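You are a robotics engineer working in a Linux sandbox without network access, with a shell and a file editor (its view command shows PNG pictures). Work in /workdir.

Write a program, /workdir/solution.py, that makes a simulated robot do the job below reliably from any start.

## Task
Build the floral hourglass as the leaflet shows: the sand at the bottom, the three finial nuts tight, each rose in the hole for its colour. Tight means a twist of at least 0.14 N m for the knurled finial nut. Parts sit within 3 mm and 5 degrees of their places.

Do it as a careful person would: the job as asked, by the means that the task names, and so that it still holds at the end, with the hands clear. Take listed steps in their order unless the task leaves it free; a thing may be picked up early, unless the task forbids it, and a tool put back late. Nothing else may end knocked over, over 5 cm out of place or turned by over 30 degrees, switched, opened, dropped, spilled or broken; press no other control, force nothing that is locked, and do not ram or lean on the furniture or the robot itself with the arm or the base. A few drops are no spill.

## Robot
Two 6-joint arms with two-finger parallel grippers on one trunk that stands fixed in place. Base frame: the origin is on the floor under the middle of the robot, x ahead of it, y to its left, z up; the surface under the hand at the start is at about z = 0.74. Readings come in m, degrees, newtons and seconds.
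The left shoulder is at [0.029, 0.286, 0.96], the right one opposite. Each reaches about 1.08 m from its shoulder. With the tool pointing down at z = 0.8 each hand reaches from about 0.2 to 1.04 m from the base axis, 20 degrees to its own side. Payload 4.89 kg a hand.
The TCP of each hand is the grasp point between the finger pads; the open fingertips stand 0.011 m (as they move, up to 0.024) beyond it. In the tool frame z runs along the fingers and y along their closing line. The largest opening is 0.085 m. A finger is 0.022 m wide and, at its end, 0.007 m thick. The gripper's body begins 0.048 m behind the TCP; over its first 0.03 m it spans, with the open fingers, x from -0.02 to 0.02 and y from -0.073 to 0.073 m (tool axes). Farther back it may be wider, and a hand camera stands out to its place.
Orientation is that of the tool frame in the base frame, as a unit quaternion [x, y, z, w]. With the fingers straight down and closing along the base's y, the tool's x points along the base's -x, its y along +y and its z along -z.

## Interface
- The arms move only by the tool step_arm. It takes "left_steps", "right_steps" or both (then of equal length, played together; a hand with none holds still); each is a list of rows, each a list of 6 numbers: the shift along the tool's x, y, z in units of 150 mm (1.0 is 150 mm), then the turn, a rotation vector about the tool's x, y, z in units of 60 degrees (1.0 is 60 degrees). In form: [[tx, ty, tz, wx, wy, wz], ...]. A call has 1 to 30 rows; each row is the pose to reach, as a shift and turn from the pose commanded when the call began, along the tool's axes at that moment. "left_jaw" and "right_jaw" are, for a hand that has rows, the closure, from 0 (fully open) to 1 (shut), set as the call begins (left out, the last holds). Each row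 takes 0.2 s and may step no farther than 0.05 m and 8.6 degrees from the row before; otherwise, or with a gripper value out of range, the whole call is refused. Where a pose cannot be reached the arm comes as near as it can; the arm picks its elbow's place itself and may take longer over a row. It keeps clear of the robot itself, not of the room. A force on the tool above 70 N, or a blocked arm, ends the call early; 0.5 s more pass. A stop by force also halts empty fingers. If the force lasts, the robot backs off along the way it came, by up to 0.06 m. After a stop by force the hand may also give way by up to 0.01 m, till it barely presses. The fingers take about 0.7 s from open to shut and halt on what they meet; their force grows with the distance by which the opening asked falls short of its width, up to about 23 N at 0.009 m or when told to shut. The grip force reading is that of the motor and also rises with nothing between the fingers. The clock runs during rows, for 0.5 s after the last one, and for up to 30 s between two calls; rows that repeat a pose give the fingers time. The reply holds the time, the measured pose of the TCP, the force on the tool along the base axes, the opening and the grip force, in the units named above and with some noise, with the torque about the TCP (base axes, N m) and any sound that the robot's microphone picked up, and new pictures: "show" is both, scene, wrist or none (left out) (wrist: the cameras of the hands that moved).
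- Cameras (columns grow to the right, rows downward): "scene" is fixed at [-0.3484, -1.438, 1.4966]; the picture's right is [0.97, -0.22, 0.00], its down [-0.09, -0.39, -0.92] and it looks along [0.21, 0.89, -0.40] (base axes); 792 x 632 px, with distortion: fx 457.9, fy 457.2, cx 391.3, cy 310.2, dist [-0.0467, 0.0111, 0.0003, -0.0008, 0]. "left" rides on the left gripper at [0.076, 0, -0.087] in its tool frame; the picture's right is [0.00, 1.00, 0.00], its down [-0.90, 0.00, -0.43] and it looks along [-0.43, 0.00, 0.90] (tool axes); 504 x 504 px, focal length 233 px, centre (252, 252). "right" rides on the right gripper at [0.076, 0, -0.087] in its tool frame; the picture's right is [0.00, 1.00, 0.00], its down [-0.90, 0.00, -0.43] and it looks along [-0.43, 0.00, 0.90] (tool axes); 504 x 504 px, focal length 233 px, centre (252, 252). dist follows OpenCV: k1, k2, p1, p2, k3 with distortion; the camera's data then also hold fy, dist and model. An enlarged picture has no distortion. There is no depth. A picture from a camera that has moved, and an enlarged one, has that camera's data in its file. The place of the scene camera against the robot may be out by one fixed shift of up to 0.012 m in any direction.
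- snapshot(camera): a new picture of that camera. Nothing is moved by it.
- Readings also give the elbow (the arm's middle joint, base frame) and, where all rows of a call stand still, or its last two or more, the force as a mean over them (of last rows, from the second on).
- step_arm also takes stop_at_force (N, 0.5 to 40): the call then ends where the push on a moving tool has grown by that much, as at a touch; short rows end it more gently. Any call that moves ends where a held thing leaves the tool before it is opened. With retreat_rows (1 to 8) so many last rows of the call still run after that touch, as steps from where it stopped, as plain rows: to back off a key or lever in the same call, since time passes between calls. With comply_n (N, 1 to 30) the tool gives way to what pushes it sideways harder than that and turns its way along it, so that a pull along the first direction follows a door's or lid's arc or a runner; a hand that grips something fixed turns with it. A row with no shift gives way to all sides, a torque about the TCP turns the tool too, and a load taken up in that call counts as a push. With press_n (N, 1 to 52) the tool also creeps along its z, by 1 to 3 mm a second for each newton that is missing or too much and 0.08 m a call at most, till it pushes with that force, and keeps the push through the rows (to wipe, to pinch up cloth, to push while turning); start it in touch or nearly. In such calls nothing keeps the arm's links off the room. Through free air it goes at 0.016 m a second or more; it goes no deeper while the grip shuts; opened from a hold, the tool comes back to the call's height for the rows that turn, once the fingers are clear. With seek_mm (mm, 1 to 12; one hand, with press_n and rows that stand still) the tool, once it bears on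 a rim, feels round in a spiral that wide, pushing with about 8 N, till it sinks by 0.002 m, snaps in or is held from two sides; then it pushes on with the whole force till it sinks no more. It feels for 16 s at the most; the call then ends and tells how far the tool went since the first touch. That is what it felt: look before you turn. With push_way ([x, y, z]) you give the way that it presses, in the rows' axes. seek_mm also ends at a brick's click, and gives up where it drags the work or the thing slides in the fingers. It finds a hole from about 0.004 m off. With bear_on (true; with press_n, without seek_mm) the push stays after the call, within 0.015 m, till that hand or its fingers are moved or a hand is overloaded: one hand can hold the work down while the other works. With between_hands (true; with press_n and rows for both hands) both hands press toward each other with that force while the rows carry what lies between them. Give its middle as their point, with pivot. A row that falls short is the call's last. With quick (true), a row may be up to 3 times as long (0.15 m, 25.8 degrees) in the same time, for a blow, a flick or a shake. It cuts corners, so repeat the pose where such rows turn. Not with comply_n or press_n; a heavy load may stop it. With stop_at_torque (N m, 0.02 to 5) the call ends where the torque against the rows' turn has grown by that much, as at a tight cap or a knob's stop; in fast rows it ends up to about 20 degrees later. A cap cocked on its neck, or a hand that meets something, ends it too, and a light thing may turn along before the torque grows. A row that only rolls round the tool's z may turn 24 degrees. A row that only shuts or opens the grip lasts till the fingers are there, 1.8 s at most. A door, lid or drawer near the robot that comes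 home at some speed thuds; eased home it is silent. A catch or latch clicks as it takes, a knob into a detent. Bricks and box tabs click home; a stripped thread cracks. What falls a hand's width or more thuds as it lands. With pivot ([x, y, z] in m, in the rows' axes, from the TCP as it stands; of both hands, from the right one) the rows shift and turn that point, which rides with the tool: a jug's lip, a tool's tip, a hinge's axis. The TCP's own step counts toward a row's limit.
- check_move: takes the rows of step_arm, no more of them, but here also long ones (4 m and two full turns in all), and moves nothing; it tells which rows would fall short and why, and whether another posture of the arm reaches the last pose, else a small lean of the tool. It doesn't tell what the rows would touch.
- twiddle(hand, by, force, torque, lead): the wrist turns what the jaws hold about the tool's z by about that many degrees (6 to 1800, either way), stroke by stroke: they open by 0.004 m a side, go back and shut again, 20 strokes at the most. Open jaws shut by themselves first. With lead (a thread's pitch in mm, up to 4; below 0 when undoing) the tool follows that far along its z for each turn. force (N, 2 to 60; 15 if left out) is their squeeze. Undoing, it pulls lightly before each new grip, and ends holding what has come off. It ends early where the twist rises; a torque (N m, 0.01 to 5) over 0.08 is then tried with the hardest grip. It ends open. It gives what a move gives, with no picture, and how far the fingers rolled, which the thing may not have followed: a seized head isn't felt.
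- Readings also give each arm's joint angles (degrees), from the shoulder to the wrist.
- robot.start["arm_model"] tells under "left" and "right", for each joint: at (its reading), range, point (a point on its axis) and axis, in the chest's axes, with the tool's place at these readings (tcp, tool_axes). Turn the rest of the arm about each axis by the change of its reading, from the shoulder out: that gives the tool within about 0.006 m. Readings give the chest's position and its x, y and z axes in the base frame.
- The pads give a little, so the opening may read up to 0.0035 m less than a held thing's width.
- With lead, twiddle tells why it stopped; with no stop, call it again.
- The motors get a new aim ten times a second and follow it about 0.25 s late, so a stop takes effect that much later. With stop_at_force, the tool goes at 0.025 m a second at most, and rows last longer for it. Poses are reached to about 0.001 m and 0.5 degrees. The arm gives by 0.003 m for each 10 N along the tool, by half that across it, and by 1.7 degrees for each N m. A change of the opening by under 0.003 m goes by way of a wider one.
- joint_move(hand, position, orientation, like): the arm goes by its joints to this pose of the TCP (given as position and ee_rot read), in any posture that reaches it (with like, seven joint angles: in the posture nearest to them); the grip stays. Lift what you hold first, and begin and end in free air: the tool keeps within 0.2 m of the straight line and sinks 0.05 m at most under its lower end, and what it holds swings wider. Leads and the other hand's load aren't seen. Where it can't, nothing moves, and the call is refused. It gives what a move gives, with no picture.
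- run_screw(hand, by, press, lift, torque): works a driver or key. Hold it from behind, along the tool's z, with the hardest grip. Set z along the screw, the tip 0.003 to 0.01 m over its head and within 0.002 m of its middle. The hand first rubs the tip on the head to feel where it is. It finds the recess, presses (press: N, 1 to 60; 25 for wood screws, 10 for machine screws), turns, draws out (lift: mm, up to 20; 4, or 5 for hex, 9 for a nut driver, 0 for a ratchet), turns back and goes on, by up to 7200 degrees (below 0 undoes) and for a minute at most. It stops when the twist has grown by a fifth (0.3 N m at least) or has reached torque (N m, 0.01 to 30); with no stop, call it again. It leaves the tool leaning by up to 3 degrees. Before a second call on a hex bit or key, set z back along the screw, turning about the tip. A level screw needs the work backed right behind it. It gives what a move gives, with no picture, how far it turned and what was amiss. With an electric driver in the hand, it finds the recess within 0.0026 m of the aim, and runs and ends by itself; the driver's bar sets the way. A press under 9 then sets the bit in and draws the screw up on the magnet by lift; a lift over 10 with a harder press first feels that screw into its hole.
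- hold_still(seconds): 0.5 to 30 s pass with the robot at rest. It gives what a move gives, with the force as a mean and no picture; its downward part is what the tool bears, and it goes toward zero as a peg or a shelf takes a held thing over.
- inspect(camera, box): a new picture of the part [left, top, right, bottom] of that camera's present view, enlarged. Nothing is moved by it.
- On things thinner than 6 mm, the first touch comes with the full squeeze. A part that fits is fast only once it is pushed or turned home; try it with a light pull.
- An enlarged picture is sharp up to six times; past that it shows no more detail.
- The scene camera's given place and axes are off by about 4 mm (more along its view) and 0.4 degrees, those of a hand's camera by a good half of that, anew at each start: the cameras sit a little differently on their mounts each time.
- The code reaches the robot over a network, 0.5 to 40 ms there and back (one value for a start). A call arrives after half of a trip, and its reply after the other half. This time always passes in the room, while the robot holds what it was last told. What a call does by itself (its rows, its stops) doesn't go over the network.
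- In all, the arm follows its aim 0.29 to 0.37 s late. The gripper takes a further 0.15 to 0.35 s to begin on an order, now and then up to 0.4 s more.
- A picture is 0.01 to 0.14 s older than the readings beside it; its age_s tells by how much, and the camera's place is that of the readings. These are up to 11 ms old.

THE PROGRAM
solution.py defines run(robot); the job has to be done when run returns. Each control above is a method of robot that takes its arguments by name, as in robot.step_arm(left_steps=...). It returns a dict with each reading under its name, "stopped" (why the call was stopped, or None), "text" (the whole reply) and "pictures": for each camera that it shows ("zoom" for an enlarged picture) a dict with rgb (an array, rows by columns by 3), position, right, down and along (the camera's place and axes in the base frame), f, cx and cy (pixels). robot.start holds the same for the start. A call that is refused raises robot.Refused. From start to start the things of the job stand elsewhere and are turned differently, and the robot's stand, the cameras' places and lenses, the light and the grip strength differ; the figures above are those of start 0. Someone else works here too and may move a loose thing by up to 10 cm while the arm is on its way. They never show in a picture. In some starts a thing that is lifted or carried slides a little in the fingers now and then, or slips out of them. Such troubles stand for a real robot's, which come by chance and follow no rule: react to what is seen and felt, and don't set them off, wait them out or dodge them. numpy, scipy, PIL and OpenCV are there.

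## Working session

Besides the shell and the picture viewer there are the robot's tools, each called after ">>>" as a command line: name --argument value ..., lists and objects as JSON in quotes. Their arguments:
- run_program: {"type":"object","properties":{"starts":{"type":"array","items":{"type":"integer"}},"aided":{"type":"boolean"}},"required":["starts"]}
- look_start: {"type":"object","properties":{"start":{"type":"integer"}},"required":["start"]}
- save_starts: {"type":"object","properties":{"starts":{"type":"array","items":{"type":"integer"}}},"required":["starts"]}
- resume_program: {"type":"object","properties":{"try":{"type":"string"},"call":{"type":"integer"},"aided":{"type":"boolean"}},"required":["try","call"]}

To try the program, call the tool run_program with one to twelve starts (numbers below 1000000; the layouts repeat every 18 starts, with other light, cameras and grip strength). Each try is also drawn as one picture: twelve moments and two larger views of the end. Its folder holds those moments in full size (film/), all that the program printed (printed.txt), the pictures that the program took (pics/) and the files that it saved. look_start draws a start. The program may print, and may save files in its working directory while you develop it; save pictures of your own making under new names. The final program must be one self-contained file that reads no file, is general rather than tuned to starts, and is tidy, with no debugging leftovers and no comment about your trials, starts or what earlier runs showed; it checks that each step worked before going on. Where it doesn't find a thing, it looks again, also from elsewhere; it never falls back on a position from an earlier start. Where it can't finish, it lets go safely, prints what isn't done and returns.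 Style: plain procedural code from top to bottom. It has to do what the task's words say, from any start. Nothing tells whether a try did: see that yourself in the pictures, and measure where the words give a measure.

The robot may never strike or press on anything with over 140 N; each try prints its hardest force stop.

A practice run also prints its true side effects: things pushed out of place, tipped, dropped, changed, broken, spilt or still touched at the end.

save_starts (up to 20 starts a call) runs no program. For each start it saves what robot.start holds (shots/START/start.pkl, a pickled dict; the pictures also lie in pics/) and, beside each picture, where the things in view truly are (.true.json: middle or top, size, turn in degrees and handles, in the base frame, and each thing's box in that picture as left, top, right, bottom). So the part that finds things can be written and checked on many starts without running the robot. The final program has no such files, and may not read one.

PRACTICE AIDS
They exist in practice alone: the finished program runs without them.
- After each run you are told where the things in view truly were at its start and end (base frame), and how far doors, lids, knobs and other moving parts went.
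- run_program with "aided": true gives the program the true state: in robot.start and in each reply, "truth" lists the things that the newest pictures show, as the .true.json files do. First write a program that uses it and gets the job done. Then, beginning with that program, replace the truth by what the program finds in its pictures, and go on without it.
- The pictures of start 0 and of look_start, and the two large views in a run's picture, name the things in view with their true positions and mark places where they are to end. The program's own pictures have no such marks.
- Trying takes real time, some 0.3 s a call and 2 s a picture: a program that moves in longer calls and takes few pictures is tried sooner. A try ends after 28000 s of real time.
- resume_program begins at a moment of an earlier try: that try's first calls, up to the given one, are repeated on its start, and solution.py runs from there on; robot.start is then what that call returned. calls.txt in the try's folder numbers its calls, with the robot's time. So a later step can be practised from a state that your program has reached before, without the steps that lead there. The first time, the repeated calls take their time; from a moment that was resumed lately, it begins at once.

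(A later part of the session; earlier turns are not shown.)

>>> run_program --starts '[54,62,63,64,65,66,71,56,68,69,70]'

```text
start 54: the program ran to its end; ended at 1299 s after 835 calls; force stops 0; side effects: none; picture: runs/020_start54/film.png
truly, at the start (base frame, m): sand glass middle [0.853, 0.035, 0.786], turned 133.0 degrees; brass top cup middle [0.733, -0.25, 0.764], turned -90.0 degrees; fluted pillar sleeve middle [0.526, 0.169, 0.771], turned 177.0 degrees; fluted pillar sleeve middle [0.505, 0.27, 0.771], turned -62.0 degrees; large pearl bead middle [0.477, 0.045, 0.748], turned 52.0 degrees; fluted pillar sleeve middle [0.478, 0.162, 0.762], turned -20.0 degrees; fluted pillar sleeve middle [0.669, 0.141, 0.771], turned -13.0 degrees; large pearl bead middle [0.615, 0.392, 0.748], turned 71.0 degrees; fluted pillar sleeve middle [0.833, 0.118, 0.762], turned -72.0 degrees; fluted pillar sleeve middle [0.506, 0.402, 0.762], turned -80.0 degrees; large pearl bead middle [0.477, 0.11, 0.748], turned -132.0 degrees; marble top plate middle [0.718, 0.265, 0.775], turned -90.0 degrees; pink silk rose head middle [0.658, -0.393, 0.76], turned 40.0 degrees; cream silk rose head middle [0.768, -0.142, 0.761], turned -123.0 degrees; pink silk rose head middle [0.587, -0.462, 0.757], turned -178.0 degrees; cream silk rose head middle [0.801, -0.419, 0.756], turned -70.0 degrees
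truly, at the end (base frame, m): sand glass middle [0.678, -0.051, 0.825], turned 120.0 degrees; fluted pillar sleeve middle [0.722, -0.05, 0.857], turned -166.0 degrees; fluted pillar sleeve middle [0.656, -0.088, 0.857], turned -166.0 degrees; large pearl bead middle [0.656, -0.012, 0.826], turned 14.0 degrees; fluted pillar sleeve middle [0.656, -0.012, 0.857], turned -67.0 degrees; fluted pillar sleeve middle [0.656, -0.088, 0.795], turned -156.0 degrees; large pearl bead middle [0.722, -0.05, 0.826], turned 138.0 degrees; fluted pillar sleeve middle [0.722, -0.051, 0.795], turned -57.0 degrees; fluted pillar sleeve middle [0.656, -0.012, 0.795], turned -93.0 degrees; large pearl bead middle [0.656, -0.088, 0.826], turned -82.0 degrees; marble top plate middle [0.678, -0.051, 0.894], turned -90.0 degrees; pink silk rose head middle [0.697, 0.055, 0.777], turned 15.0 degrees; cream silk rose head middle [0.648, 0.035, 0.777], turned -28.0 degrees; pink silk rose head middle [0.648, -0.135, 0.777], turned -63.0 degrees; cream silk rose head middle [0.695, -0.155, 0.777], turned -30.0 degrees; orange silk rose head middle [0.677, -0.051, 0.912], turned -77.0 degrees
The hourglass is built.

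start 62: the program ran to its end; ended at 1383 s after 868 calls; force stops 0; side effects: none; picture: runs/020_start62/film.png
truly, at the start (base frame, m): sand glass middle [0.543, 0.129, 0.801], turned 2.0 degrees; brass top cup middle [0.633, -0.25, 0.764], turned -90.0 degrees; fluted pillar sleeve middle [0.464, -0.003, 0.771], turned 32.0 degrees; fluted pillar sleeve middle [0.717, 0.182, 0.762], turned -46.0 degrees; large pearl bead middle [0.411, 0.122, 0.757], turned -157.0 degrees; fluted pillar sleeve middle [0.519, 0.271, 0.771], turned 2.0 degrees; fluted pillar sleeve middle [0.461, 0.299, 0.771], turned 81.0 degrees; fluted pillar sleeve middle [0.724, 0.228, 0.746], turned -103.0 degrees; fluted pillar sleeve middle [0.374, 0.102, 0.762], turned 35.0 degrees; large pearl bead middle [0.493, 0.195, 0.757], turned 156.0 degrees; marble top plate middle [0.618, 0.265, 0.775], turned -90.0 degrees; pink silk rose head middle [0.451, -0.101, 0.774], turned -162.0 degrees; cream silk rose head middle [0.719, -0.408, 0.756], turned 109.0 degrees; pink silk rose head middle [0.492, -0.297, 0.761], turned 105.0 degrees; cream silk rose head middle [0.388, -0.415, 0.751], turned 79.0 degrees; orange silk rose head middle [0.528, -0.422, 0.773], turned 3.0 degrees
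truly, at the end (base frame, m): sand glass middle [0.579, -0.05, 0.825], turned 2.0 degrees; fluted pillar sleeve middle [0.622, -0.051, 0.795], turned 10.0 degrees; fluted pillar sleeve middle [0.556, -0.089, 0.795], turned -168.0 degrees; large pearl bead middle [0.556, -0.088, 0.826], turned -84.0 degrees; fluted pillar sleeve middle [0.556, -0.012, 0.857], turned -39.0 degrees; fluted pillar sleeve middle [0.622, -0.05, 0.857], turned 97.0 degrees; large pearl bead middle [0.556, -0.012, 0.826], turned 48.0 degrees; fluted pillar sleeve middle [0.557, -0.089, 0.857], turned -82.0 degrees; fluted pillar sleeve middle [0.557, -0.012, 0.795], turned -3.0 degrees; large pearl bead middle [0.623, -0.05, 0.826], turned 133.0 degrees; marble top plate middle [0.579, -0.05, 0.894], turned -90.0 degrees; pink silk rose head middle [0.548, -0.135, 0.777], turned -91.0 degrees; cream silk rose head middle [0.596, -0.155, 0.777], turned 178.0 degrees; pink silk rose head middle [0.596, 0.054, 0.777], turned -15.0 degrees; cream silk rose head middle [0.548, 0.035, 0.777], turned -31.0 degrees; orange silk rose head middle [0.578, -0.05, 0.912], turned -164.0 degrees
Trying again: there is no room to put the pink rose as it is held
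The hourglass is built.

start 63: the program ran to its end; ended at 1407 s after 864 calls; force stops 0; side effects: none; picture: runs/020_start63/film.png
truly, at the start (base frame, m): sand glass middle [0.953, 0.09, 0.786], turned -53.0 degrees; brass top cup middle [0.833, -0.25, 0.764], turned -90.0 degrees; fluted pillar sleeve middle [0.603, 0.296, 0.771], turned -15.0 degrees; fluted pillar sleeve middle [0.625, 0.014, 0.771], turned 69.0 degrees; large pearl bead middle [0.712, 0.196, 0.757], turned -8.0 degrees; fluted pillar sleeve middle [0.684, 0.09, 0.771], turned -63.0 degrees; fluted pillar sleeve middle [0.628, 0.331, 0.771], turned -163.0 degrees; large pearl bead middle [0.733, 0.345, 0.757], turned 142.0 degrees; fluted pillar sleeve middle [0.595, 0.383, 0.762], turned 3.0 degrees; fluted pillar sleeve middle [0.609, 0.167, 0.771], turned -43.0 degrees; large pearl bead middle [0.684, -0.028, 0.757], turned 69.0 degrees; marble top plate middle [0.818, 0.265, 0.775], turned -90.0 degrees; pink silk rose head middle [0.909, -0.115, 0.752], turned 52.0 degrees; cream silk rose head middle [0.602, -0.058, 0.761], turned 0.0 degrees; pink silk rose head middle [0.893, -0.38, 0.757], turned -63.0 degrees; cream silk rose head middle [0.803, -0.481, 0.752], turned -126.0 degrees
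truly, at the end (base frame, m): sand glass middle [0.778, -0.05, 0.825], turned 38.0 degrees; fluted pillar sleeve middle [0.756, -0.088, 0.857], turned 60.0 degrees; fluted pillar sleeve middle [0.821, -0.05, 0.857], turned 84.0 degrees; large pearl bead middle [0.755, -0.089, 0.826], turned -12.0 degrees; fluted pillar sleeve middle [0.822, -0.05, 0.795], turned -73.0 degrees; fluted pillar sleeve middle [0.756, -0.012, 0.795], turned 161.0 degrees; large pearl bead middle [0.755, -0.012, 0.826], turned 152.0 degrees; fluted pillar sleeve middle [0.756, -0.088, 0.795], turned -54.0 degrees; fluted pillar sleeve middle [0.755, -0.012, 0.857], turned -100.0 degrees; large pearl bead middle [0.821, -0.05, 0.826], turned 27.0 degrees; marble top plate middle [0.777, -0.05, 0.894], turned -90.0 degrees; pink silk rose head middle [0.748, -0.135, 0.777], turned 148.0 degrees; cream silk rose head middle [0.748, 0.035, 0.777], turned -1.0 degrees; pink silk rose head middle [0.796, 0.055, 0.777], turned 74.0 degrees; cream silk rose head middle [0.796, -0.156, 0.777], turned -8.0 degrees; orange silk rose head middle [0.778, -0.05, 0.912], turned -130.0 degrees
Trying again: the fingers met something above the nut
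The hourglass is built.

start 64: the program ran to its end; ended at 1553 s after 986 calls; force stops 0; side effects: none; picture: runs/020_start64/film.png
truly, at the start (base frame, m): sand glass middle [0.579, 0.134, 0.801], turned 81.0 degrees; brass top cup middle [0.533, -0.25, 0.764], turned -90.0 degrees; fluted pillar sleeve middle [0.426, 0.181, 0.771], turned -164.0 degrees; fluted pillar sleeve middle [0.461, 0.383, 0.746], turned -1.0 degrees; large pearl bead middle [0.267, -0.207, 0.748], turned 77.0 degrees; fluted pillar sleeve middle [0.309, -0.043, 0.771], turned -77.0 degrees; fluted pillar sleeve middle [0.262, 0.281, 0.762], turned -45.0 degrees; large pearl bead middle [0.496, 0.132, 0.757], turned -124.0 degrees; fluted pillar sleeve middle [0.304, 0.408, 0.762], turned 77.0 degrees; fluted pillar sleeve middle [0.64, 0.157, 0.762], turned 69.0 degrees; marble top plate middle [0.518, 0.265, 0.775], turned -90.0 degrees; pink silk rose head middle [0.585, -0.279, 0.773], turned 37.0 degrees; cream silk rose head middle [0.355, -0.28, 0.76], turned -53.0 degrees; pink silk rose head middle [0.405, -0.296, 0.76], turned -141.0 degrees; cream silk rose head middle [0.339, -0.454, 0.757], turned 26.0 degrees; orange silk rose head middle [0.581, -0.438, 0.76], turned 105.0 degrees
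truly, at the end (base frame, m): sand glass middle [0.478, -0.051, 0.825], turned 21.0 degrees; fluted pillar sleeve middle [0.456, -0.012, 0.795], turned 126.0 degrees; fluted pillar sleeve middle [0.457, -0.088, 0.857], turned -66.0 degrees; large pearl bead middle [0.456, -0.012, 0.826], turned -145.0 degrees; fluted pillar sleeve middle [0.457, -0.012, 0.857], turned 53.0 degrees; fluted pillar sleeve middle [0.522, -0.05, 0.857], turned -15.0 degrees; large pearl bead middle [0.522, -0.05, 0.826], turned -105.0 degrees; fluted pillar sleeve middle [0.522, -0.05, 0.795], turned 57.0 degrees; fluted pillar sleeve middle [0.456, -0.089, 0.795], turned -58.0 degrees; large pearl bead middle [0.456, -0.089, 0.826], turned 28.0 degrees; marble top plate middle [0.478, -0.05, 0.894], turned -90.0 degrees; pink silk rose head middle [0.448, -0.135, 0.777], turned 165.0 degrees; cream silk rose head middle [0.496, -0.155, 0.777], turned 30.0 degrees; pink silk rose head middle [0.496, 0.054, 0.777], turned -103.0 degrees; cream silk rose head middle [0.448, 0.035, 0.777], turned -104.0 degrees; orange silk rose head middle [0.478, -0.05, 0.912], turned -167.0 degrees
Trying again: there is no room to put the sleeve as it is held
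Trying again: the right arm was stopped on its way: stopped in row 6 (right hand): the held thing left the tool; the commanded pose is now the measured one
Trying again: the nut slipped out
Trying again: the nut has turned in the fingers
Trying again: the nut slipped out
Trying again: the right arm does not get there
The hourglass is built.

start 65: the program ran to its end; ended at 1279 s after 827 calls; force stops 0; side effects: none; picture: runs/020_start65/film.png
truly, at the start (base frame, m): sand glass middle [0.858, 0.059, 0.789], turned 135.0 degrees; brass top cup middle [0.733, -0.25, 0.764], turned -90.0 degrees; fluted pillar sleeve middle [0.669, 0.131, 0.771], turned 162.0 degrees; fluted pillar sleeve middle [0.601, 0.271, 0.771], turned -10.0 degrees; large pearl bead middle [0.793, 0.124, 0.757], turned -137.0 degrees; fluted pillar sleeve middle [0.479, 0.025, 0.762], turned -150.0 degrees; fluted pillar sleeve middle [0.463, 0.129, 0.762], turned 33.0 degrees; large pearl bead middle [0.51, 0.355, 0.757], turned -167.0 degrees; fluted pillar sleeve middle [0.629, 0.382, 0.762], turned -4.0 degrees; fluted pillar sleeve middle [0.737, 0.355, 0.771], turned -76.0 degrees; large pearl bead middle [0.62, 0.171, 0.757], turned -52.0 degrees; marble top plate middle [0.718, 0.265, 0.775], turned -90.0 degrees; pink silk rose head middle [0.643, -0.407, 0.761], turned -47.0 degrees; cream silk rose head middle [0.628, -0.495, 0.752], turned -44.0 degrees; pink silk rose head middle [0.786, -0.434, 0.773], turned -46.0 degrees; cream silk rose head middle [0.635, -0.265, 0.761], turned -70.0 degrees
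truly, at the end (base frame, m): sand glass middle [0.677, -0.051, 0.825], turned 153.0 degrees; brass top cup middle [0.678, -0.051, 0.875], turned -45.0 degrees; fluted pillar sleeve middle [0.722, -0.051, 0.795], turned 173.0 degrees; fluted pillar sleeve middle [0.655, -0.012, 0.857], turned -70.0 degrees; large pearl bead middle [0.656, -0.012, 0.826], turned 149.0 degrees; fluted pillar sleeve middle [0.722, -0.05, 0.857], turned -135.0 degrees; fluted pillar sleeve middle [0.656, -0.013, 0.795], turned -7.0 degrees; large pearl bead middle [0.656, -0.088, 0.826], turned 107.0 degrees; fluted pillar sleeve middle [0.656, -0.088, 0.795], turned -49.0 degrees; fluted pillar sleeve middle [0.656, -0.089, 0.857], turned -139.0 degrees; large pearl bead middle [0.722, -0.051, 0.826], turned -49.0 degrees; marble top plate middle [0.678, -0.051, 0.894], turned -90.0 degrees; pink silk rose head middle [0.696, 0.054, 0.777], turned 37.0 degrees; cream silk rose head middle [0.695, -0.156, 0.777], turned -38.0 degrees; pink silk rose head middle [0.647, -0.136, 0.777], turned -3.0 degrees; cream silk rose head middle [0.648, 0.034, 0.777], turned 58.0 degrees
The hourglass is built.

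start 66: the program ran to its end; ended at 1343 s after 831 calls; force stops 0; side effects: none; picture: runs/020_start66/film.png
truly, at the start (base frame, m): sand glass middle [0.708, 0.157, 0.801], turned -167.0 degrees; brass top cup middle [0.733, -0.25, 0.764], turned -90.0 degrees; fluted pillar sleeve middle [0.602, 0.403, 0.762], turned 164.0 degrees; fluted pillar sleeve middle [0.603, 0.126, 0.771], turned 30.0 degrees; large pearl bead middle [0.789, 0.147, 0.757], turned -103.0 degrees; fluted pillar sleeve middle [0.469, 0.289, 0.762], turned 87.0 degrees; fluted pillar sleeve middle [0.52, -0.04, 0.771], turned 49.0 degrees; large pearl bead middle [0.483, 0.214, 0.748], turned 99.0 degrees; fluted pillar sleeve middle [0.673, 0.377, 0.762], turned -154.0 degrees; fluted pillar sleeve middle [0.641, 0.145, 0.771], turned 147.0 degrees; large pearl bead middle [0.599, 0.314, 0.757], turned -169.0 degrees; marble top plate middle [0.718, 0.265, 0.775], turned -90.0 degrees; pink silk rose head middle [0.532, -0.21, 0.76], turned -19.0 degrees; cream silk rose head middle [0.779, -0.392, 0.76], turned 117.0 degrees; pink silk rose head middle [0.691, -0.387, 0.76], turned 71.0 degrees; cream silk rose head middle [0.82, -0.135, 0.751], turned -162.0 degrees
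truly, at the end (base frame, m): sand glass middle [0.678, -0.05, 0.825], turned 133.0 degrees; fluted pillar sleeve middle [0.656, -0.012, 0.795], turned 162.0 degrees; fluted pillar sleeve middle [0.722, -0.05, 0.795], turned 0.0 degrees; large pearl bead middle [0.656, -0.012, 0.826], turned 0.0 degrees; fluted pillar sleeve middle [0.721, -0.05, 0.857], turned 109.0 degrees; fluted pillar sleeve middle [0.656, -0.012, 0.857], turned 170.0 degrees; large pearl bead middle [0.655, -0.088, 0.826], turned -2.0 degrees; fluted pillar sleeve middle [0.655, -0.088, 0.857], turned 145.0 degrees; fluted pillar sleeve middle [0.656, -0.088, 0.795], turned 65.0 degrees; large pearl bead middle [0.722, -0.05, 0.826], turned 170.0 degrees; marble top plate middle [0.677, -0.05, 0.894], turned -90.0 degrees; pink silk rose head middle [0.696, 0.055, 0.777], turned -120.0 degrees; cream silk rose head middle [0.696, -0.155, 0.777], turned -31.0 degrees; pink silk rose head middle [0.648, -0.134, 0.777], turned 31.0 degrees; cream silk rose head middle [0.648, 0.034, 0.777], turned -178.0 degrees; orange silk rose head middle [0.677, -0.05, 0.912], turned -61.0 degrees
Trying again: the nut is not where it was
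The hourglass is built.

start 71: the program ran to its end; ended at 1347 s after 883 calls; force stops 0; side effects: none; picture: runs/020_start71/film.png
truly, at the start (base frame, m): sand glass middle [0.737, 0.137, 0.801], turned -144.0 degrees; brass top cup middle [0.683, -0.25, 0.764], turned -90.0 degrees; fluted pillar sleeve middle [0.531, 0.323, 0.771], turned 33.0 degrees; fluted pillar sleeve middle [0.422, 0.087, 0.746], turned -94.0 degrees; large pearl bead middle [0.49, -0.019, 0.757], turned -166.0 degrees; fluted pillar sleeve middle [0.479, 0.221, 0.771], turned 110.0 degrees; fluted pillar sleeve middle [0.431, 0.311, 0.762], turned -155.0 degrees; large pearl bead middle [0.492, 0.387, 0.748], turned 115.0 degrees; fluted pillar sleeve middle [0.53, 0.214, 0.771], turned 9.0 degrees; fluted pillar sleeve middle [0.596, 0.184, 0.771], turned 5.0 degrees; large pearl bead middle [0.535, -0.142, 0.757], turned -70.0 degrees; marble top plate middle [0.668, 0.265, 0.775], turned -90.0 degrees; pink silk rose head middle [0.605, -0.499, 0.752], turned 5.0 degrees; cream silk rose head middle [0.462, -0.394, 0.759], turned -96.0 degrees; pink silk rose head middle [0.423, -0.099, 0.751], turned -2.0 degrees; cream silk rose head middle [0.757, -0.385, 0.756], turned -93.0 degrees
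truly, at the end (base frame, m): sand glass middle [0.629, -0.05, 0.825], turned 157.0 degrees; fluted pillar sleeve middle [0.606, -0.012, 0.795], turned -51.0 degrees; fluted pillar sleeve middle [0.606, -0.088, 0.857], turned -36.0 degrees; large pearl bead middle [0.672, -0.05, 0.826], turned -134.0 degrees; fluted pillar sleeve middle [0.672, -0.05, 0.857], turned 124.0 degrees; fluted pillar sleeve middle [0.606, -0.011, 0.857], turned 161.0 degrees; large pearl bead middle [0.606, -0.088, 0.826], turned 45.0 degrees; fluted pillar sleeve middle [0.672, -0.05, 0.795], turned 29.0 degrees; fluted pillar sleeve middle [0.606, -0.087, 0.795], turned 72.0 degrees; large pearl bead middle [0.606, -0.011, 0.826], turned 63.0 degrees; marble top plate middle [0.628, -0.049, 0.894], turned -90.0 degrees; pink silk rose head middle [0.645, 0.056, 0.777], turned 60.0 degrees; cream silk rose head middle [0.646, -0.154, 0.777], turned -90.0 degrees; pink silk rose head middle [0.599, -0.134, 0.777], turned -15.0 degrees; cream silk rose head middle [0.599, 0.036, 0.777], turned -155.0 degrees; orange silk rose head middle [0.628, -0.049, 0.912], turned 17.0 degrees
Trying again: the pink rose slipped out
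The hourglass is built.

start 56: the program ran to its end; ended at 1290 s after 844 calls; force stops 0; side effects: none; picture: runs/020_start56/film.png
truly, at the start (base frame, m): sand glass middle [0.851, 0.033, 0.794], turned -155.0 degrees; brass top cup middle [0.733, -0.25, 0.764], turned -90.0 degrees; fluted pillar sleeve middle [0.7, 0.382, 0.762], turned -149.0 degrees; fluted pillar sleeve middle [0.643, 0.122, 0.771], turned -110.0 degrees; large pearl bead middle [0.462, 0.237, 0.748], turned -27.0 degrees; fluted pillar sleeve middle [0.539, 0.011, 0.771], turned -77.0 degrees; fluted pillar sleeve middle [0.626, 0.386, 0.762], turned -20.0 degrees; large pearl bead middle [0.485, 0.322, 0.748], turned 65.0 degrees; fluted pillar sleeve middle [0.483, 0.192, 0.762], turned 60.0 degrees; fluted pillar sleeve middle [0.712, 0.156, 0.771], turned -134.0 degrees; large pearl bead middle [0.547, -0.034, 0.757], turned 151.0 degrees; marble top plate middle [0.718, 0.265, 0.775], turned -90.0 degrees; pink silk rose head middle [0.742, -0.346, 0.76], turned -35.0 degrees; cream silk rose head middle [0.489, -0.087, 0.751], turned -102.0 degrees; pink silk rose head middle [0.465, -0.342, 0.75], turned -40.0 degrees; cream silk rose head middle [0.642, -0.471, 0.756], turned -134.0 degrees
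truly, at the end (base frame, m): sand glass middle [0.678, -0.049, 0.825], turned -161.0 degrees; fluted pillar sleeve middle [0.723, -0.049, 0.857], turned 92.0 degrees; fluted pillar sleeve middle [0.656, -0.012, 0.795], turned -121.0 degrees; large pearl bead middle [0.656, -0.012, 0.826], turned -64.0 degrees; fluted pillar sleeve middle [0.656, -0.088, 0.857], turned -7.0 degrees; fluted pillar sleeve middle [0.657, -0.087, 0.795], turned -88.0 degrees; large pearl bead middle [0.656, -0.087, 0.826], turned 137.0 degrees; fluted pillar sleeve middle [0.657, -0.011, 0.857], turned 14.0 degrees; fluted pillar sleeve middle [0.722, -0.049, 0.795], turned -133.0 degrees; large pearl bead middle [0.723, -0.049, 0.826], turned -178.0 degrees; marble top plate middle [0.679, -0.049, 0.894], turned -90.0 degrees; pink silk rose head middle [0.648, -0.134, 0.777], turned -62.0 degrees; cream silk rose head middle [0.697, -0.155, 0.777], turned -91.0 degrees; pink silk rose head middle [0.696, 0.056, 0.777], turned 114.0 degrees; cream silk rose head middle [0.648, 0.036, 0.777], turned -89.0 degrees; orange silk rose head middle [0.678, -0.049, 0.912], turned -138.0 degrees
The hourglass is built.

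start 68: the program ran to its end; ended at 1203 s after 776 calls; force stops 0; side effects: none; picture: runs/020_start68/film.png
truly, at the start (base frame, m): sand glass middle [0.733, 0.15, 0.801], turned -90.0 degrees; brass top cup middle [0.733, -0.25, 0.764], turned -90.0 degrees; fluted pillar sleeve middle [0.59, 0.036, 0.771], turned 136.0 degrees; fluted pillar sleeve middle [0.618, 0.378, 0.762], turned 1.0 degrees; large pearl bead middle [0.824, 0.063, 0.748], turned -57.0 degrees; fluted pillar sleeve middle [0.576, 0.348, 0.771], turned 22.0 degrees; fluted pillar sleeve middle [0.529, 0.308, 0.771], turned 81.0 degrees; large pearl bead middle [0.474, 0.311, 0.748], turned 131.0 degrees; fluted pillar sleeve middle [0.486, 0.22, 0.762], turned 77.0 degrees; fluted pillar sleeve middle [0.513, 0.277, 0.771], turned -10.0 degrees; large pearl bead middle [0.595, 0.217, 0.757], turned -84.0 degrees; marble top plate middle [0.718, 0.265, 0.775], turned -90.0 degrees; pink silk rose head middle [0.782, -0.153, 0.76], turned -2.0 degrees; cream silk rose head middle [0.649, -0.296, 0.76], turned 146.0 degrees; pink silk rose head middle [0.592, -0.456, 0.757], turned 30.0 degrees; cream silk rose head middle [0.811, -0.386, 0.751], turned -87.0 degrees
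truly, at the end (base frame, m): sand glass middle [0.679, -0.051, 0.825], turned -90.0 degrees; fluted pillar sleeve middle [0.722, -0.05, 0.795], turned 135.0 degrees; fluted pillar sleeve middle [0.656, -0.012, 0.795], turned 24.0 degrees; large pearl bead middle [0.721, -0.05, 0.826], turned -57.0 degrees; fluted pillar sleeve middle [0.656, -0.089, 0.857], turned -87.0 degrees; fluted pillar sleeve middle [0.656, -0.089, 0.795], turned 117.0 degrees; large pearl bead middle [0.656, -0.088, 0.826], turned 21.0 degrees; fluted pillar sleeve middle [0.722, -0.05, 0.857], turned 92.0 degrees; fluted pillar sleeve middle [0.655, -0.012, 0.857], turned -54.0 degrees; large pearl bead middle [0.656, -0.012, 0.826], turned -137.0 degrees; marble top plate middle [0.677, -0.05, 0.894], turned -90.0 degrees; pink silk rose head middle [0.696, 0.054, 0.777], turned 61.0 degrees; cream silk rose head middle [0.647, 0.035, 0.777], turned -32.0 degrees; pink silk rose head middle [0.648, -0.135, 0.777], turned -67.0 degrees; cream silk rose head middle [0.695, -0.155, 0.777], turned 29.0 degrees; orange silk rose head middle [0.678, -0.051, 0.912], turned -177.0 degrees
The hourglass is built.

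start 69: the program ran to its end; ended at 1351 s after 875 calls; force stops 0; side effects: none; picture: runs/020_start69/film.png
truly, at the start (base frame, m): sand glass middle [0.783, 0.154, 0.801], turned -23.0 degrees; brass top cup middle [0.733, -0.25, 0.764], turned -90.0 degrees; fluted pillar sleeve middle [0.468, 0.251, 0.762], turned -1.0 degrees; fluted pillar sleeve middle [0.469, 0.11, 0.762], turned 123.0 degrees; large pearl bead middle [0.466, -0.087, 0.748], turned 143.0 degrees; fluted pillar sleeve middle [0.596, 0.12, 0.771], turned -54.0 degrees; fluted pillar sleeve middle [0.525, 0.259, 0.771], turned 76.0 degrees; large pearl bead middle [0.474, 0.17, 0.748], turned -23.0 degrees; fluted pillar sleeve middle [0.678, 0.356, 0.771], turned -80.0 degrees; fluted pillar sleeve middle [0.607, 0.419, 0.762], turned 59.0 degrees; large pearl bead middle [0.712, 0.137, 0.757], turned 16.0 degrees; marble top plate middle [0.718, 0.265, 0.775], turned -90.0 degrees; pink silk rose head middle [0.663, -0.495, 0.751], turned -107.0 degrees; cream silk rose head middle [0.626, -0.436, 0.773], turned -39.0 degrees; pink silk rose head middle [0.811, -0.199, 0.751], turned -54.0 degrees; cream silk rose head middle [0.808, -0.387, 0.752], turned -135.0 degrees
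truly, at the end (base frame, m): sand glass middle [0.679, -0.048, 0.825], turned -84.0 degrees; fluted pillar sleeve middle [0.722, -0.048, 0.857], turned 16.0 degrees; fluted pillar sleeve middle [0.657, -0.087, 0.795], turned 17.0 degrees; large pearl bead middle [0.656, -0.01, 0.826], turned -94.0 degrees; fluted pillar sleeve middle [0.722, -0.049, 0.795], turned -70.0 degrees; fluted pillar sleeve middle [0.656, -0.01, 0.857], turned 14.0 degrees; large pearl bead middle [0.657, -0.087, 0.826], turned -151.0 degrees; fluted pillar sleeve middle [0.657, -0.087, 0.857], turned -141.0 degrees; fluted pillar sleeve middle [0.656, -0.01, 0.795], turned -103.0 degrees; large pearl bead middle [0.723, -0.049, 0.826], turned 11.0 degrees; marble top plate middle [0.678, -0.048, 0.894], turned -90.0 degrees; pink silk rose head middle [0.696, 0.057, 0.777], turned -42.0 degrees; cream silk rose head middle [0.697, -0.153, 0.777], turned -27.0 degrees; pink silk rose head middle [0.649, -0.133, 0.777], turned -133.0 degrees; cream silk rose head middle [0.648, 0.036, 0.777], turned -60.0 degrees; orange silk rose head middle [0.678, -0.048, 0.912], turned 135.0 degrees
The hourglass is built.

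start 70: the program ran to its end; ended at 1137 s after 742 calls; force stops 0; side effects: none; picture: runs/020_start70/film.png
truly, at the start (base frame, m): sand glass middle [0.663, 0.154, 0.801], turned 162.0 degrees; brass top cup middle [0.733, -0.25, 0.764], turned -90.0 degrees; fluted pillar sleeve middle [0.826, 0.24, 0.762], turned -160.0 degrees; fluted pillar sleeve middle [0.685, 0.388, 0.762], turned -50.0 degrees; large pearl bead middle [0.468, 0.231, 0.748], turned -54.0 degrees; fluted pillar sleeve middle [0.568, 0.352, 0.771], turned -2.0 degrees; fluted pillar sleeve middle [0.472, 0.335, 0.762], turned 141.0 degrees; large pearl bead middle [0.81, -0.14, 0.748], turned -175.0 degrees; fluted pillar sleeve middle [0.557, -0.09, 0.771], turned 52.0 degrees; fluted pillar sleeve middle [0.821, 0.179, 0.746], turned -91.0 degrees; large pearl bead middle [0.614, 0.248, 0.757], turned -101.0 degrees; marble top plate middle [0.718, 0.265, 0.775], turned -90.0 degrees; pink silk rose head middle [0.488, -0.403, 0.751], turned -150.0 degrees; cream silk rose head middle [0.71, -0.369, 0.76], turned -152.0 degrees; pink silk rose head middle [0.63, -0.322, 0.76], turned -79.0 degrees; cream silk rose head middle [0.743, -0.504, 0.751], turned -5.0 degrees
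truly, at the end (base frame, m): sand glass middle [0.678, -0.051, 0.825], turned 162.0 degrees; fluted pillar sleeve middle [0.657, -0.012, 0.795], turned 152.0 degrees; fluted pillar sleeve middle [0.657, -0.088, 0.795], turned -98.0 degrees; large pearl bead middle [0.722, -0.05, 0.826], turned -31.0 degrees; fluted pillar sleeve middle [0.657, -0.013, 0.857], turned -47.0 degrees; fluted pillar sleeve middle [0.722, -0.051, 0.857], turned 155.0 degrees; large pearl bead middle [0.656, -0.088, 0.826], turned -120.0 degrees; fluted pillar sleeve middle [0.722, -0.05, 0.795], turned 70.0 degrees; fluted pillar sleeve middle [0.656, -0.089, 0.857], turned 37.0 degrees; large pearl bead middle [0.657, -0.012, 0.826], turned -108.0 degrees; marble top plate middle [0.678, -0.051, 0.894], turned -90.0 degrees; pink silk rose head middle [0.648, -0.135, 0.777], turned 118.0 degrees; cream silk rose head middle [0.696, -0.155, 0.777], turned -108.0 degrees; pink silk rose head middle [0.696, 0.055, 0.777], turned -165.0 degrees; cream silk rose head middle [0.648, 0.034, 0.777], turned 16.0 degrees; orange silk rose head middle [0.678, -0.05, 0.912], turned 75.0 degrees
The hourglass is built.
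```

```bash
cd /workdir && python3 dev/sum.py 020_start64 020_start63 020_start62 | cut -c1-430
```

```text
== 020_start64
  54 glass [t0 .88 l-1] h88 b9 . F-0 s77 
 113 cup [t0 .92 r-1] h48 b9 . F-0 s88 
 145 sleev [t0 .83 l-1] h776 b9 . . s48 
 184 sleev [t0 .91 l-1] h875 b9 . . s69 
 219 sleev [t0 .87 l-1] h787 b9 . . s04 
 255 bead [t0 .92 l-1] h888 b9 . . s07 
 291 bead [t0 .84 r-2] h65 b9 . . s40 SEAR: b8 
 350 bead [t0 .90 l-2] h85 b9 . . s26 
 400 sleev [t0 .89 l-1] h776 b9 . F0 s78 
 438 sleev [t0 .91 l-1] h786 b9 . F0 s58 
 473 sleev [t90 .84 l-14] h806 b9 SETB:e sleeve as it is held [t0 .89 l-1] h887 b9 . F0 s58 
 548 plate [t0 .91 l-1] h16 b9 . F-1 s77 
 580 nut [t0 .88 r-2] h886 b9 F5 th1.33 th3.28/3/4/2/2/1 tw0.8:0! s87 
 707 nut [t0 .83 r-2] SETB:s now the measured one SETB:the nut slipped out SEAR: b8 [t0 .89 r-2] h(1,0,3|12)767 SETB: turned in the fingers [t0 .92 r-2] h777 b9 F5 th2.94/3/3/2/1/1 tw0.5:1! s87 
 915 nut [t120 .68 r-16S] [t90 .63 r-11S] [t121 .82 r-16S] [t91 .80 r-11S] [t0 .91 r-3] SETB:the nut slipped out SEAR: b8 [t0 .92 r-3] h876 b9 F5 th3.35/3/3/2/1/0 tw0.3:8! s77 
1197 pink [t64 .84 r-10S] [t65 .84 r-3] h896 b9 . F0 s88 
1276 cream [t56 .59 r-5] h536 b9 . F0 s77 
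1320 cream [t65 .86 r-11S] [t65 .88 r-3] h886 b9 . F0 s25 
1394 pink [t180 .77 r-13S] [t65 .89 r-3] h746 b9 . SETB:arm does not get there [t65 .91 r-3] h(-2,0,3|2)888 b9 . F0 s88 
1509 orang [t67 .91 r-4] h367 b9 . F-0 s88 F1@981 end 1552.7       e [-0.3
== 020_start63
  52 glass [t61 .81 l-14S] [t3 .88 l-1] h78 b9 . F-0 s86 
 146 cup [t0 .92 r-1] h78 b9 . F-1 s89 
 182 sleev [t0 .90 l-3] h886 b9 . . s08 
 221 sleev [t0 .91 l-1] h875 b9 . . s68 
 259 sleev [t0 .86 l-2] h776 b9 . F73 . s55 
 304 bead [t0 .93 r-3] h888 b9 . . s50 
 345 bead [t0 .88 l-1] h885 b9 F75(-0,-2) . s66 
 383 bead [t0 .90 l-2] h89 b9 . . s76 
 416 sleev [t0 .90 l-1] h776 b9 . F0 s49 
 452 sleev [t0 .91 l-1] h875 b9 . F0 s58 
 488 sleev [t0 .91 l-2] h885 b9 . F1 s58 
 525 plate [t0 .89 l-1] h77 b9 . F6 F-1 s77 
 561 nut [t0 .85 r-7S] [t0 .92 r-2] h888 b9 F4 th2.94/3/2/2/1/0 tw-0.6:182! s87 
 730 nut [t0 .85 r-2] h877 b9 F5 th2.06 th5.78/4/3/3/1/1 tw0.8:0! s87 
 850 nut [t120 .77 r-16S] SETB:omething above the nut SEAR: b8 [t120 .80 ASID:3 t64/-178 s0.89) None [t63 .79 r-12S] [t120 .80 r-16S] [t86 .80 r-11S] [t0 .92 r-3] h877 b9 F4 th2.78/3/3/2/1/1 tw0.4:1! s97 F6@659
1139 pink [t54 .78 r-3] h698 b9 . F0 s88 
1188 cream [t64 .84 r-3] h887 b9 . F0 s88 
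1234 cream [t64 .86 r-3] h867 b9 F19 h967 b9 . F0 s16 
1292 pink [t64 .82 r-8S] [t65 .89 r-3] h878 b9 . F1 s88 
1361 orang [t63 .87 r-3] h987 b9 . F0 s87 F2@857 end 1406.6       e [ 0.9
== 020_start62
  53 glass [t0 .87 l-1] h89 b9 . F0 s87 
 115 cup [t0 .93 r-1] h58 b9 . F-0 s89 
 148 sleev [t0 .91 l-1] h885 b9 . . s08 
 189 sleev [t0 .90 l-1] h786 b9 . . s68 
 225 sleev [t0 .89 l-1] h886 b9 . . s05 
 262 bead [t0 .92 l-1] h788 b9 F76 h788 b9 . . s07 
 313 bead [t0 .70 l-1] h886 b9 . . s77 
 349 bead [t0 .94 l-1] h88 b9 . . s76 
 381 sleev [t0 .91 l-1] h886 b9 . F-0 s58 
 422 sleev [t0 .89 l-1] h885 b9 . F-0 s48 
 457 sleev [t90 .88 l-12S] [t0 .90 l-1] h687 b9 . F-0 s58 
 521 plate [t0 .91 l-1] h77 b9 . F5 F6(-1,-3) F-0 s77 
 560 nut [t0 .87 r-2] h888 b9 F6 th0.43 th0.28 th0.71 h887 b9 F5 th1.65 th5.9/3/3/2/1/0 tw0.1:161! s87 
 728 nut [t0 .84 r-8S] [t0 .87 r-2] h878 b9 F5 th2.94/3/2/2/1/-0 tw-0.8:161! s89 
 890 nut [t0 .88 r-3] h868 b9 F8 h868 b9 F5 th2.79/3/3/2/1/1 tw0.8:0! s97 
1024 pink [t64 .92 r-3] h887 b9 SETB:ink rose as it is held [t65 .87 r-3] h887 b9 . F0 s88 
1104 cream [t65 .67 r-5] h766 b9(0.3,-0.5,-0.4) . F0 s88 
1152 cream [t76 .85 r-13S] [t65 .90 r-3] h997 b9(-0.1,0.4,0.3) . F-0 s17 
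1230 pink [t180 .81 r-13S] [t65 .91 r-3] h868 b9 . F-0 s88 
1305 orang [t180 .83 r-12S] [t65 .93 r-2] h887 b9 . F-1 s88 F1@845 end 1383.3       e [-1. 
```

View /workdir/runs/020_start64/film.png

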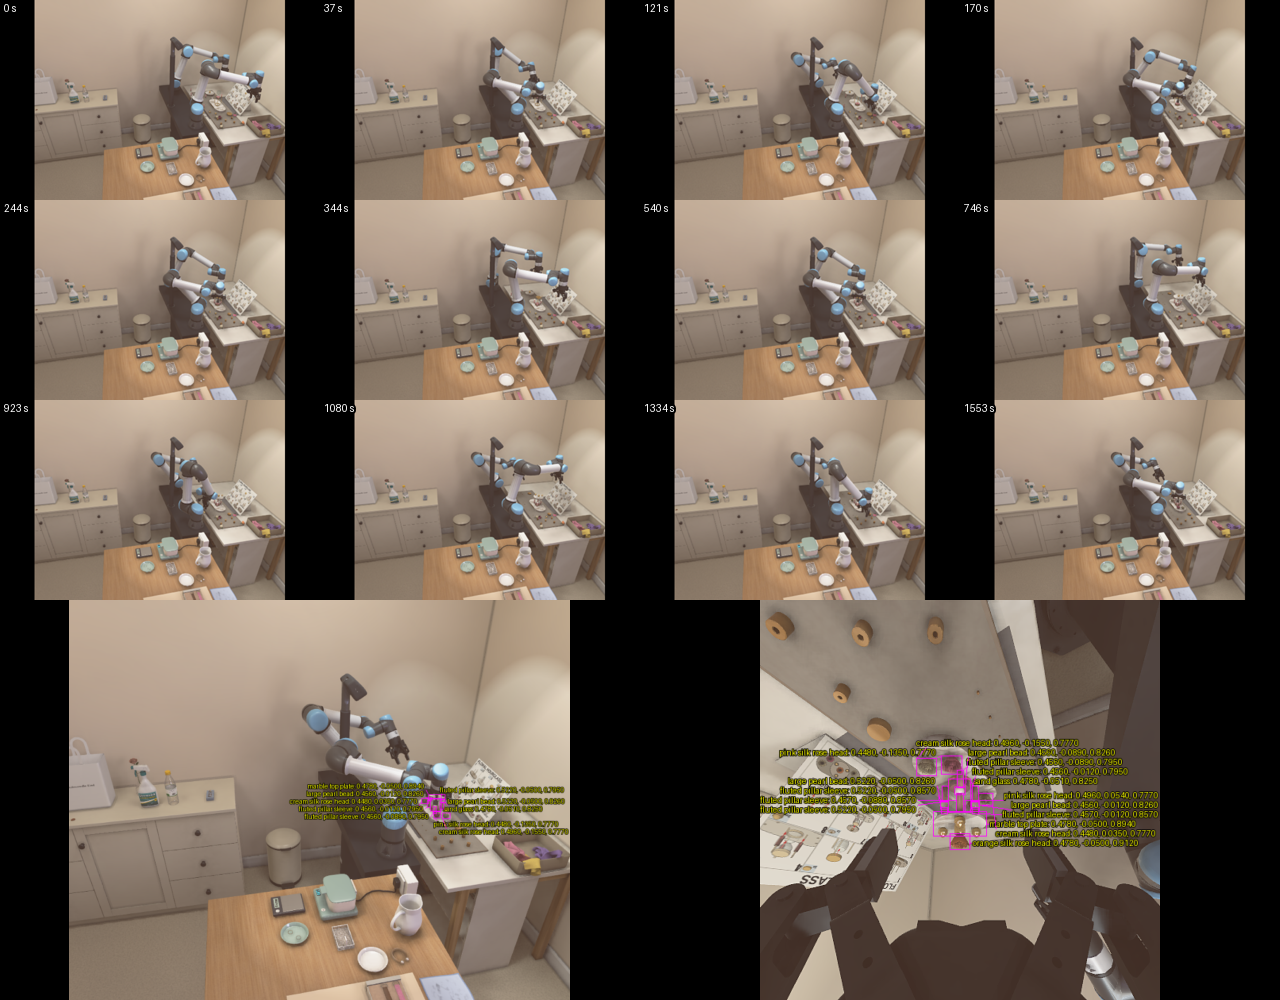

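```bash
cd /workdir && grep -h twiddle runs/019_*/log.txt runs/020_*/log.txt | awk '{printf "%s:%s%s ", $3, $4, ($0 ~ /asked/ ? "!" : ($5=="None" ? "" : "?"))}' | fold -w 200; echo; grep -h twiddle runs/020_start64/log.txt | cut -c1-250; grep -n -B14 "does not get there" runs/020_start64/log.txt | grep -v " v \| e \[" | cut -c1-260; grep -B8 twiddle runs/020_start64/log.txt | head -9 | cut -c1-330
```

```text
0.59:8.0! 2.85:0.0! 2.49:1.0! -0.06:301.0! 0.22:249.0! 1.02:1.0! -0.19:161.0! 1.57:0.0! 0.76:7.0! -0.01:8.0! 1.63:1.0! 1.34:8.0! 0.86:52.0! 1.08:9.0! -0.45:360.0 -0.62:114.0! 0.86:1.0! 1.19:1.0! 1.15:
9.0! 0.4:0.0! 0.73:1.0! 0.27:0.0! 0.4:161.0! 1.44:7.0! 0.59:7.0! 0.72:1.0! 1.58:9.0! 1.75:1.0! 0.66:1.0! 0.62:1.0! -0.2:1.0! 1.14:9.0! -0.55:168.0! 1.09:0.0! 1.13:0.0! 1.31:0.0! 0.41:9.0! 0.93:9.0! 0.
21:1.0! 0.15:161.0! -0.77:161.0! 0.78:0.0! -0.62:182.0! 0.85:0.0! 0.38:1.0! 0.79:0.0! 0.52:1.0! 0.34:8.0! 0.48:184.0! 0.56:9.0! 0.72:9.0! 0.79:7.0! 0.49:161.0! -1.86:360.0 -2.26:160.0! -0.13:8.0! 0.61
:8.0! 0.27:181.0! -0.62:360.0 -0.72:120.0! 0.9:1.0! -0.84:184.0! 0.17:162.0! -0.12:185.0! 0.42:10.0! 2.1:8.0! 1.61:0.0! 0.28:0.0! 
 704.0   twiddle 0.79 0.0 the twist at the wrist rose to the torque asked for
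 912.2   twiddle 0.52 1.0 the twist at the wrist rose to the torque asked for
1194.2   twiddle 0.34 8.0 the twist at the wrist rose to the torque asked for
2070-1451.3   follow [-0.1 -0.1] 0.09 0.96 [313, 314]
2071-1451.3   deliver -2.34 194.95
2072-1451.3     route 4 20 -23.9
2073-1453.8       . 920 r 7 {} [ 437.1 -136.4  838.6] F [0.0, 0.4, -0.7] Tz 0.01 gap 38.7 j7 5.6 
2075-1455.1       . 921 r 3 {} [ 437.9 -136.9  823.8] F [-0.8, -0.3, -0.6] Tz 0.03 gap 38.7 j7 5.5 
2077-1458.8       . 923 r 10 {'stop_at_force': 3.5} [ 437.8 -136.6  812.8] F [0.3, 0.7, 0.2] Tz -0.01 gap 38.7 j7 5.5 
2079-1458.8   slide True 16.08 entry 20
2080-1461.1       . 924 r 14 {'stop_at_force': 6.5} [ 437.8 -136.8  801.2] F [0.4, -0.8, -0.4] Tz 0.01 gap 38.7 j7 5.5 
2082:1461.1 SETBACK the right arm does not get there
 682.8       e [0.3 0.4 0.2] 4
 686.7       . 483 r 16 {} [522.3 -49.8 917.8] F [1.1, 0.6, 0.0] Tz -0.02 gap 28.3 j7 -168.2 
 686.7       e [0.5 0.4 0.3] 4
 689.0       . 484 r 6 {'right_jaw': 0.79} [522.3 -49.9 916.9] F [-0.2, 0.3, -0.7] Tz 0.04 gap 21.0 j7 -168.2 
 689.0       e [0.5 0.3 0.1] 4
 691.5       . 485 r 15 {'stop_at_torque': 0.1} [521.7 -49.9 916.8] F [-0.2, 0.6, 0.5] Tz -0.02 gap 21.8 j7 18.3 stopped in row 10 (right hand): the torque grew by the amount asked; the commanded pose is now the measured one
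 691.5       e [-0.1  0.3 -0. ] 4
 704.0       . 486 r 0 {'hand': 'right', 'by': 360, 'torque': 0.2, 'lead': 0.8} [521.6 -49.8 916.9] F [0.5, 0.5, 0.0] Tz 0.0 gap 32.8 j7 28.8 the twist at the wrist rose to the torque asked for ('fingers rolled', 0.0) ('strokes', 2)
 704.0   twiddle 0.79 0.0 the twist at the wrist rose to the torque asked for
```

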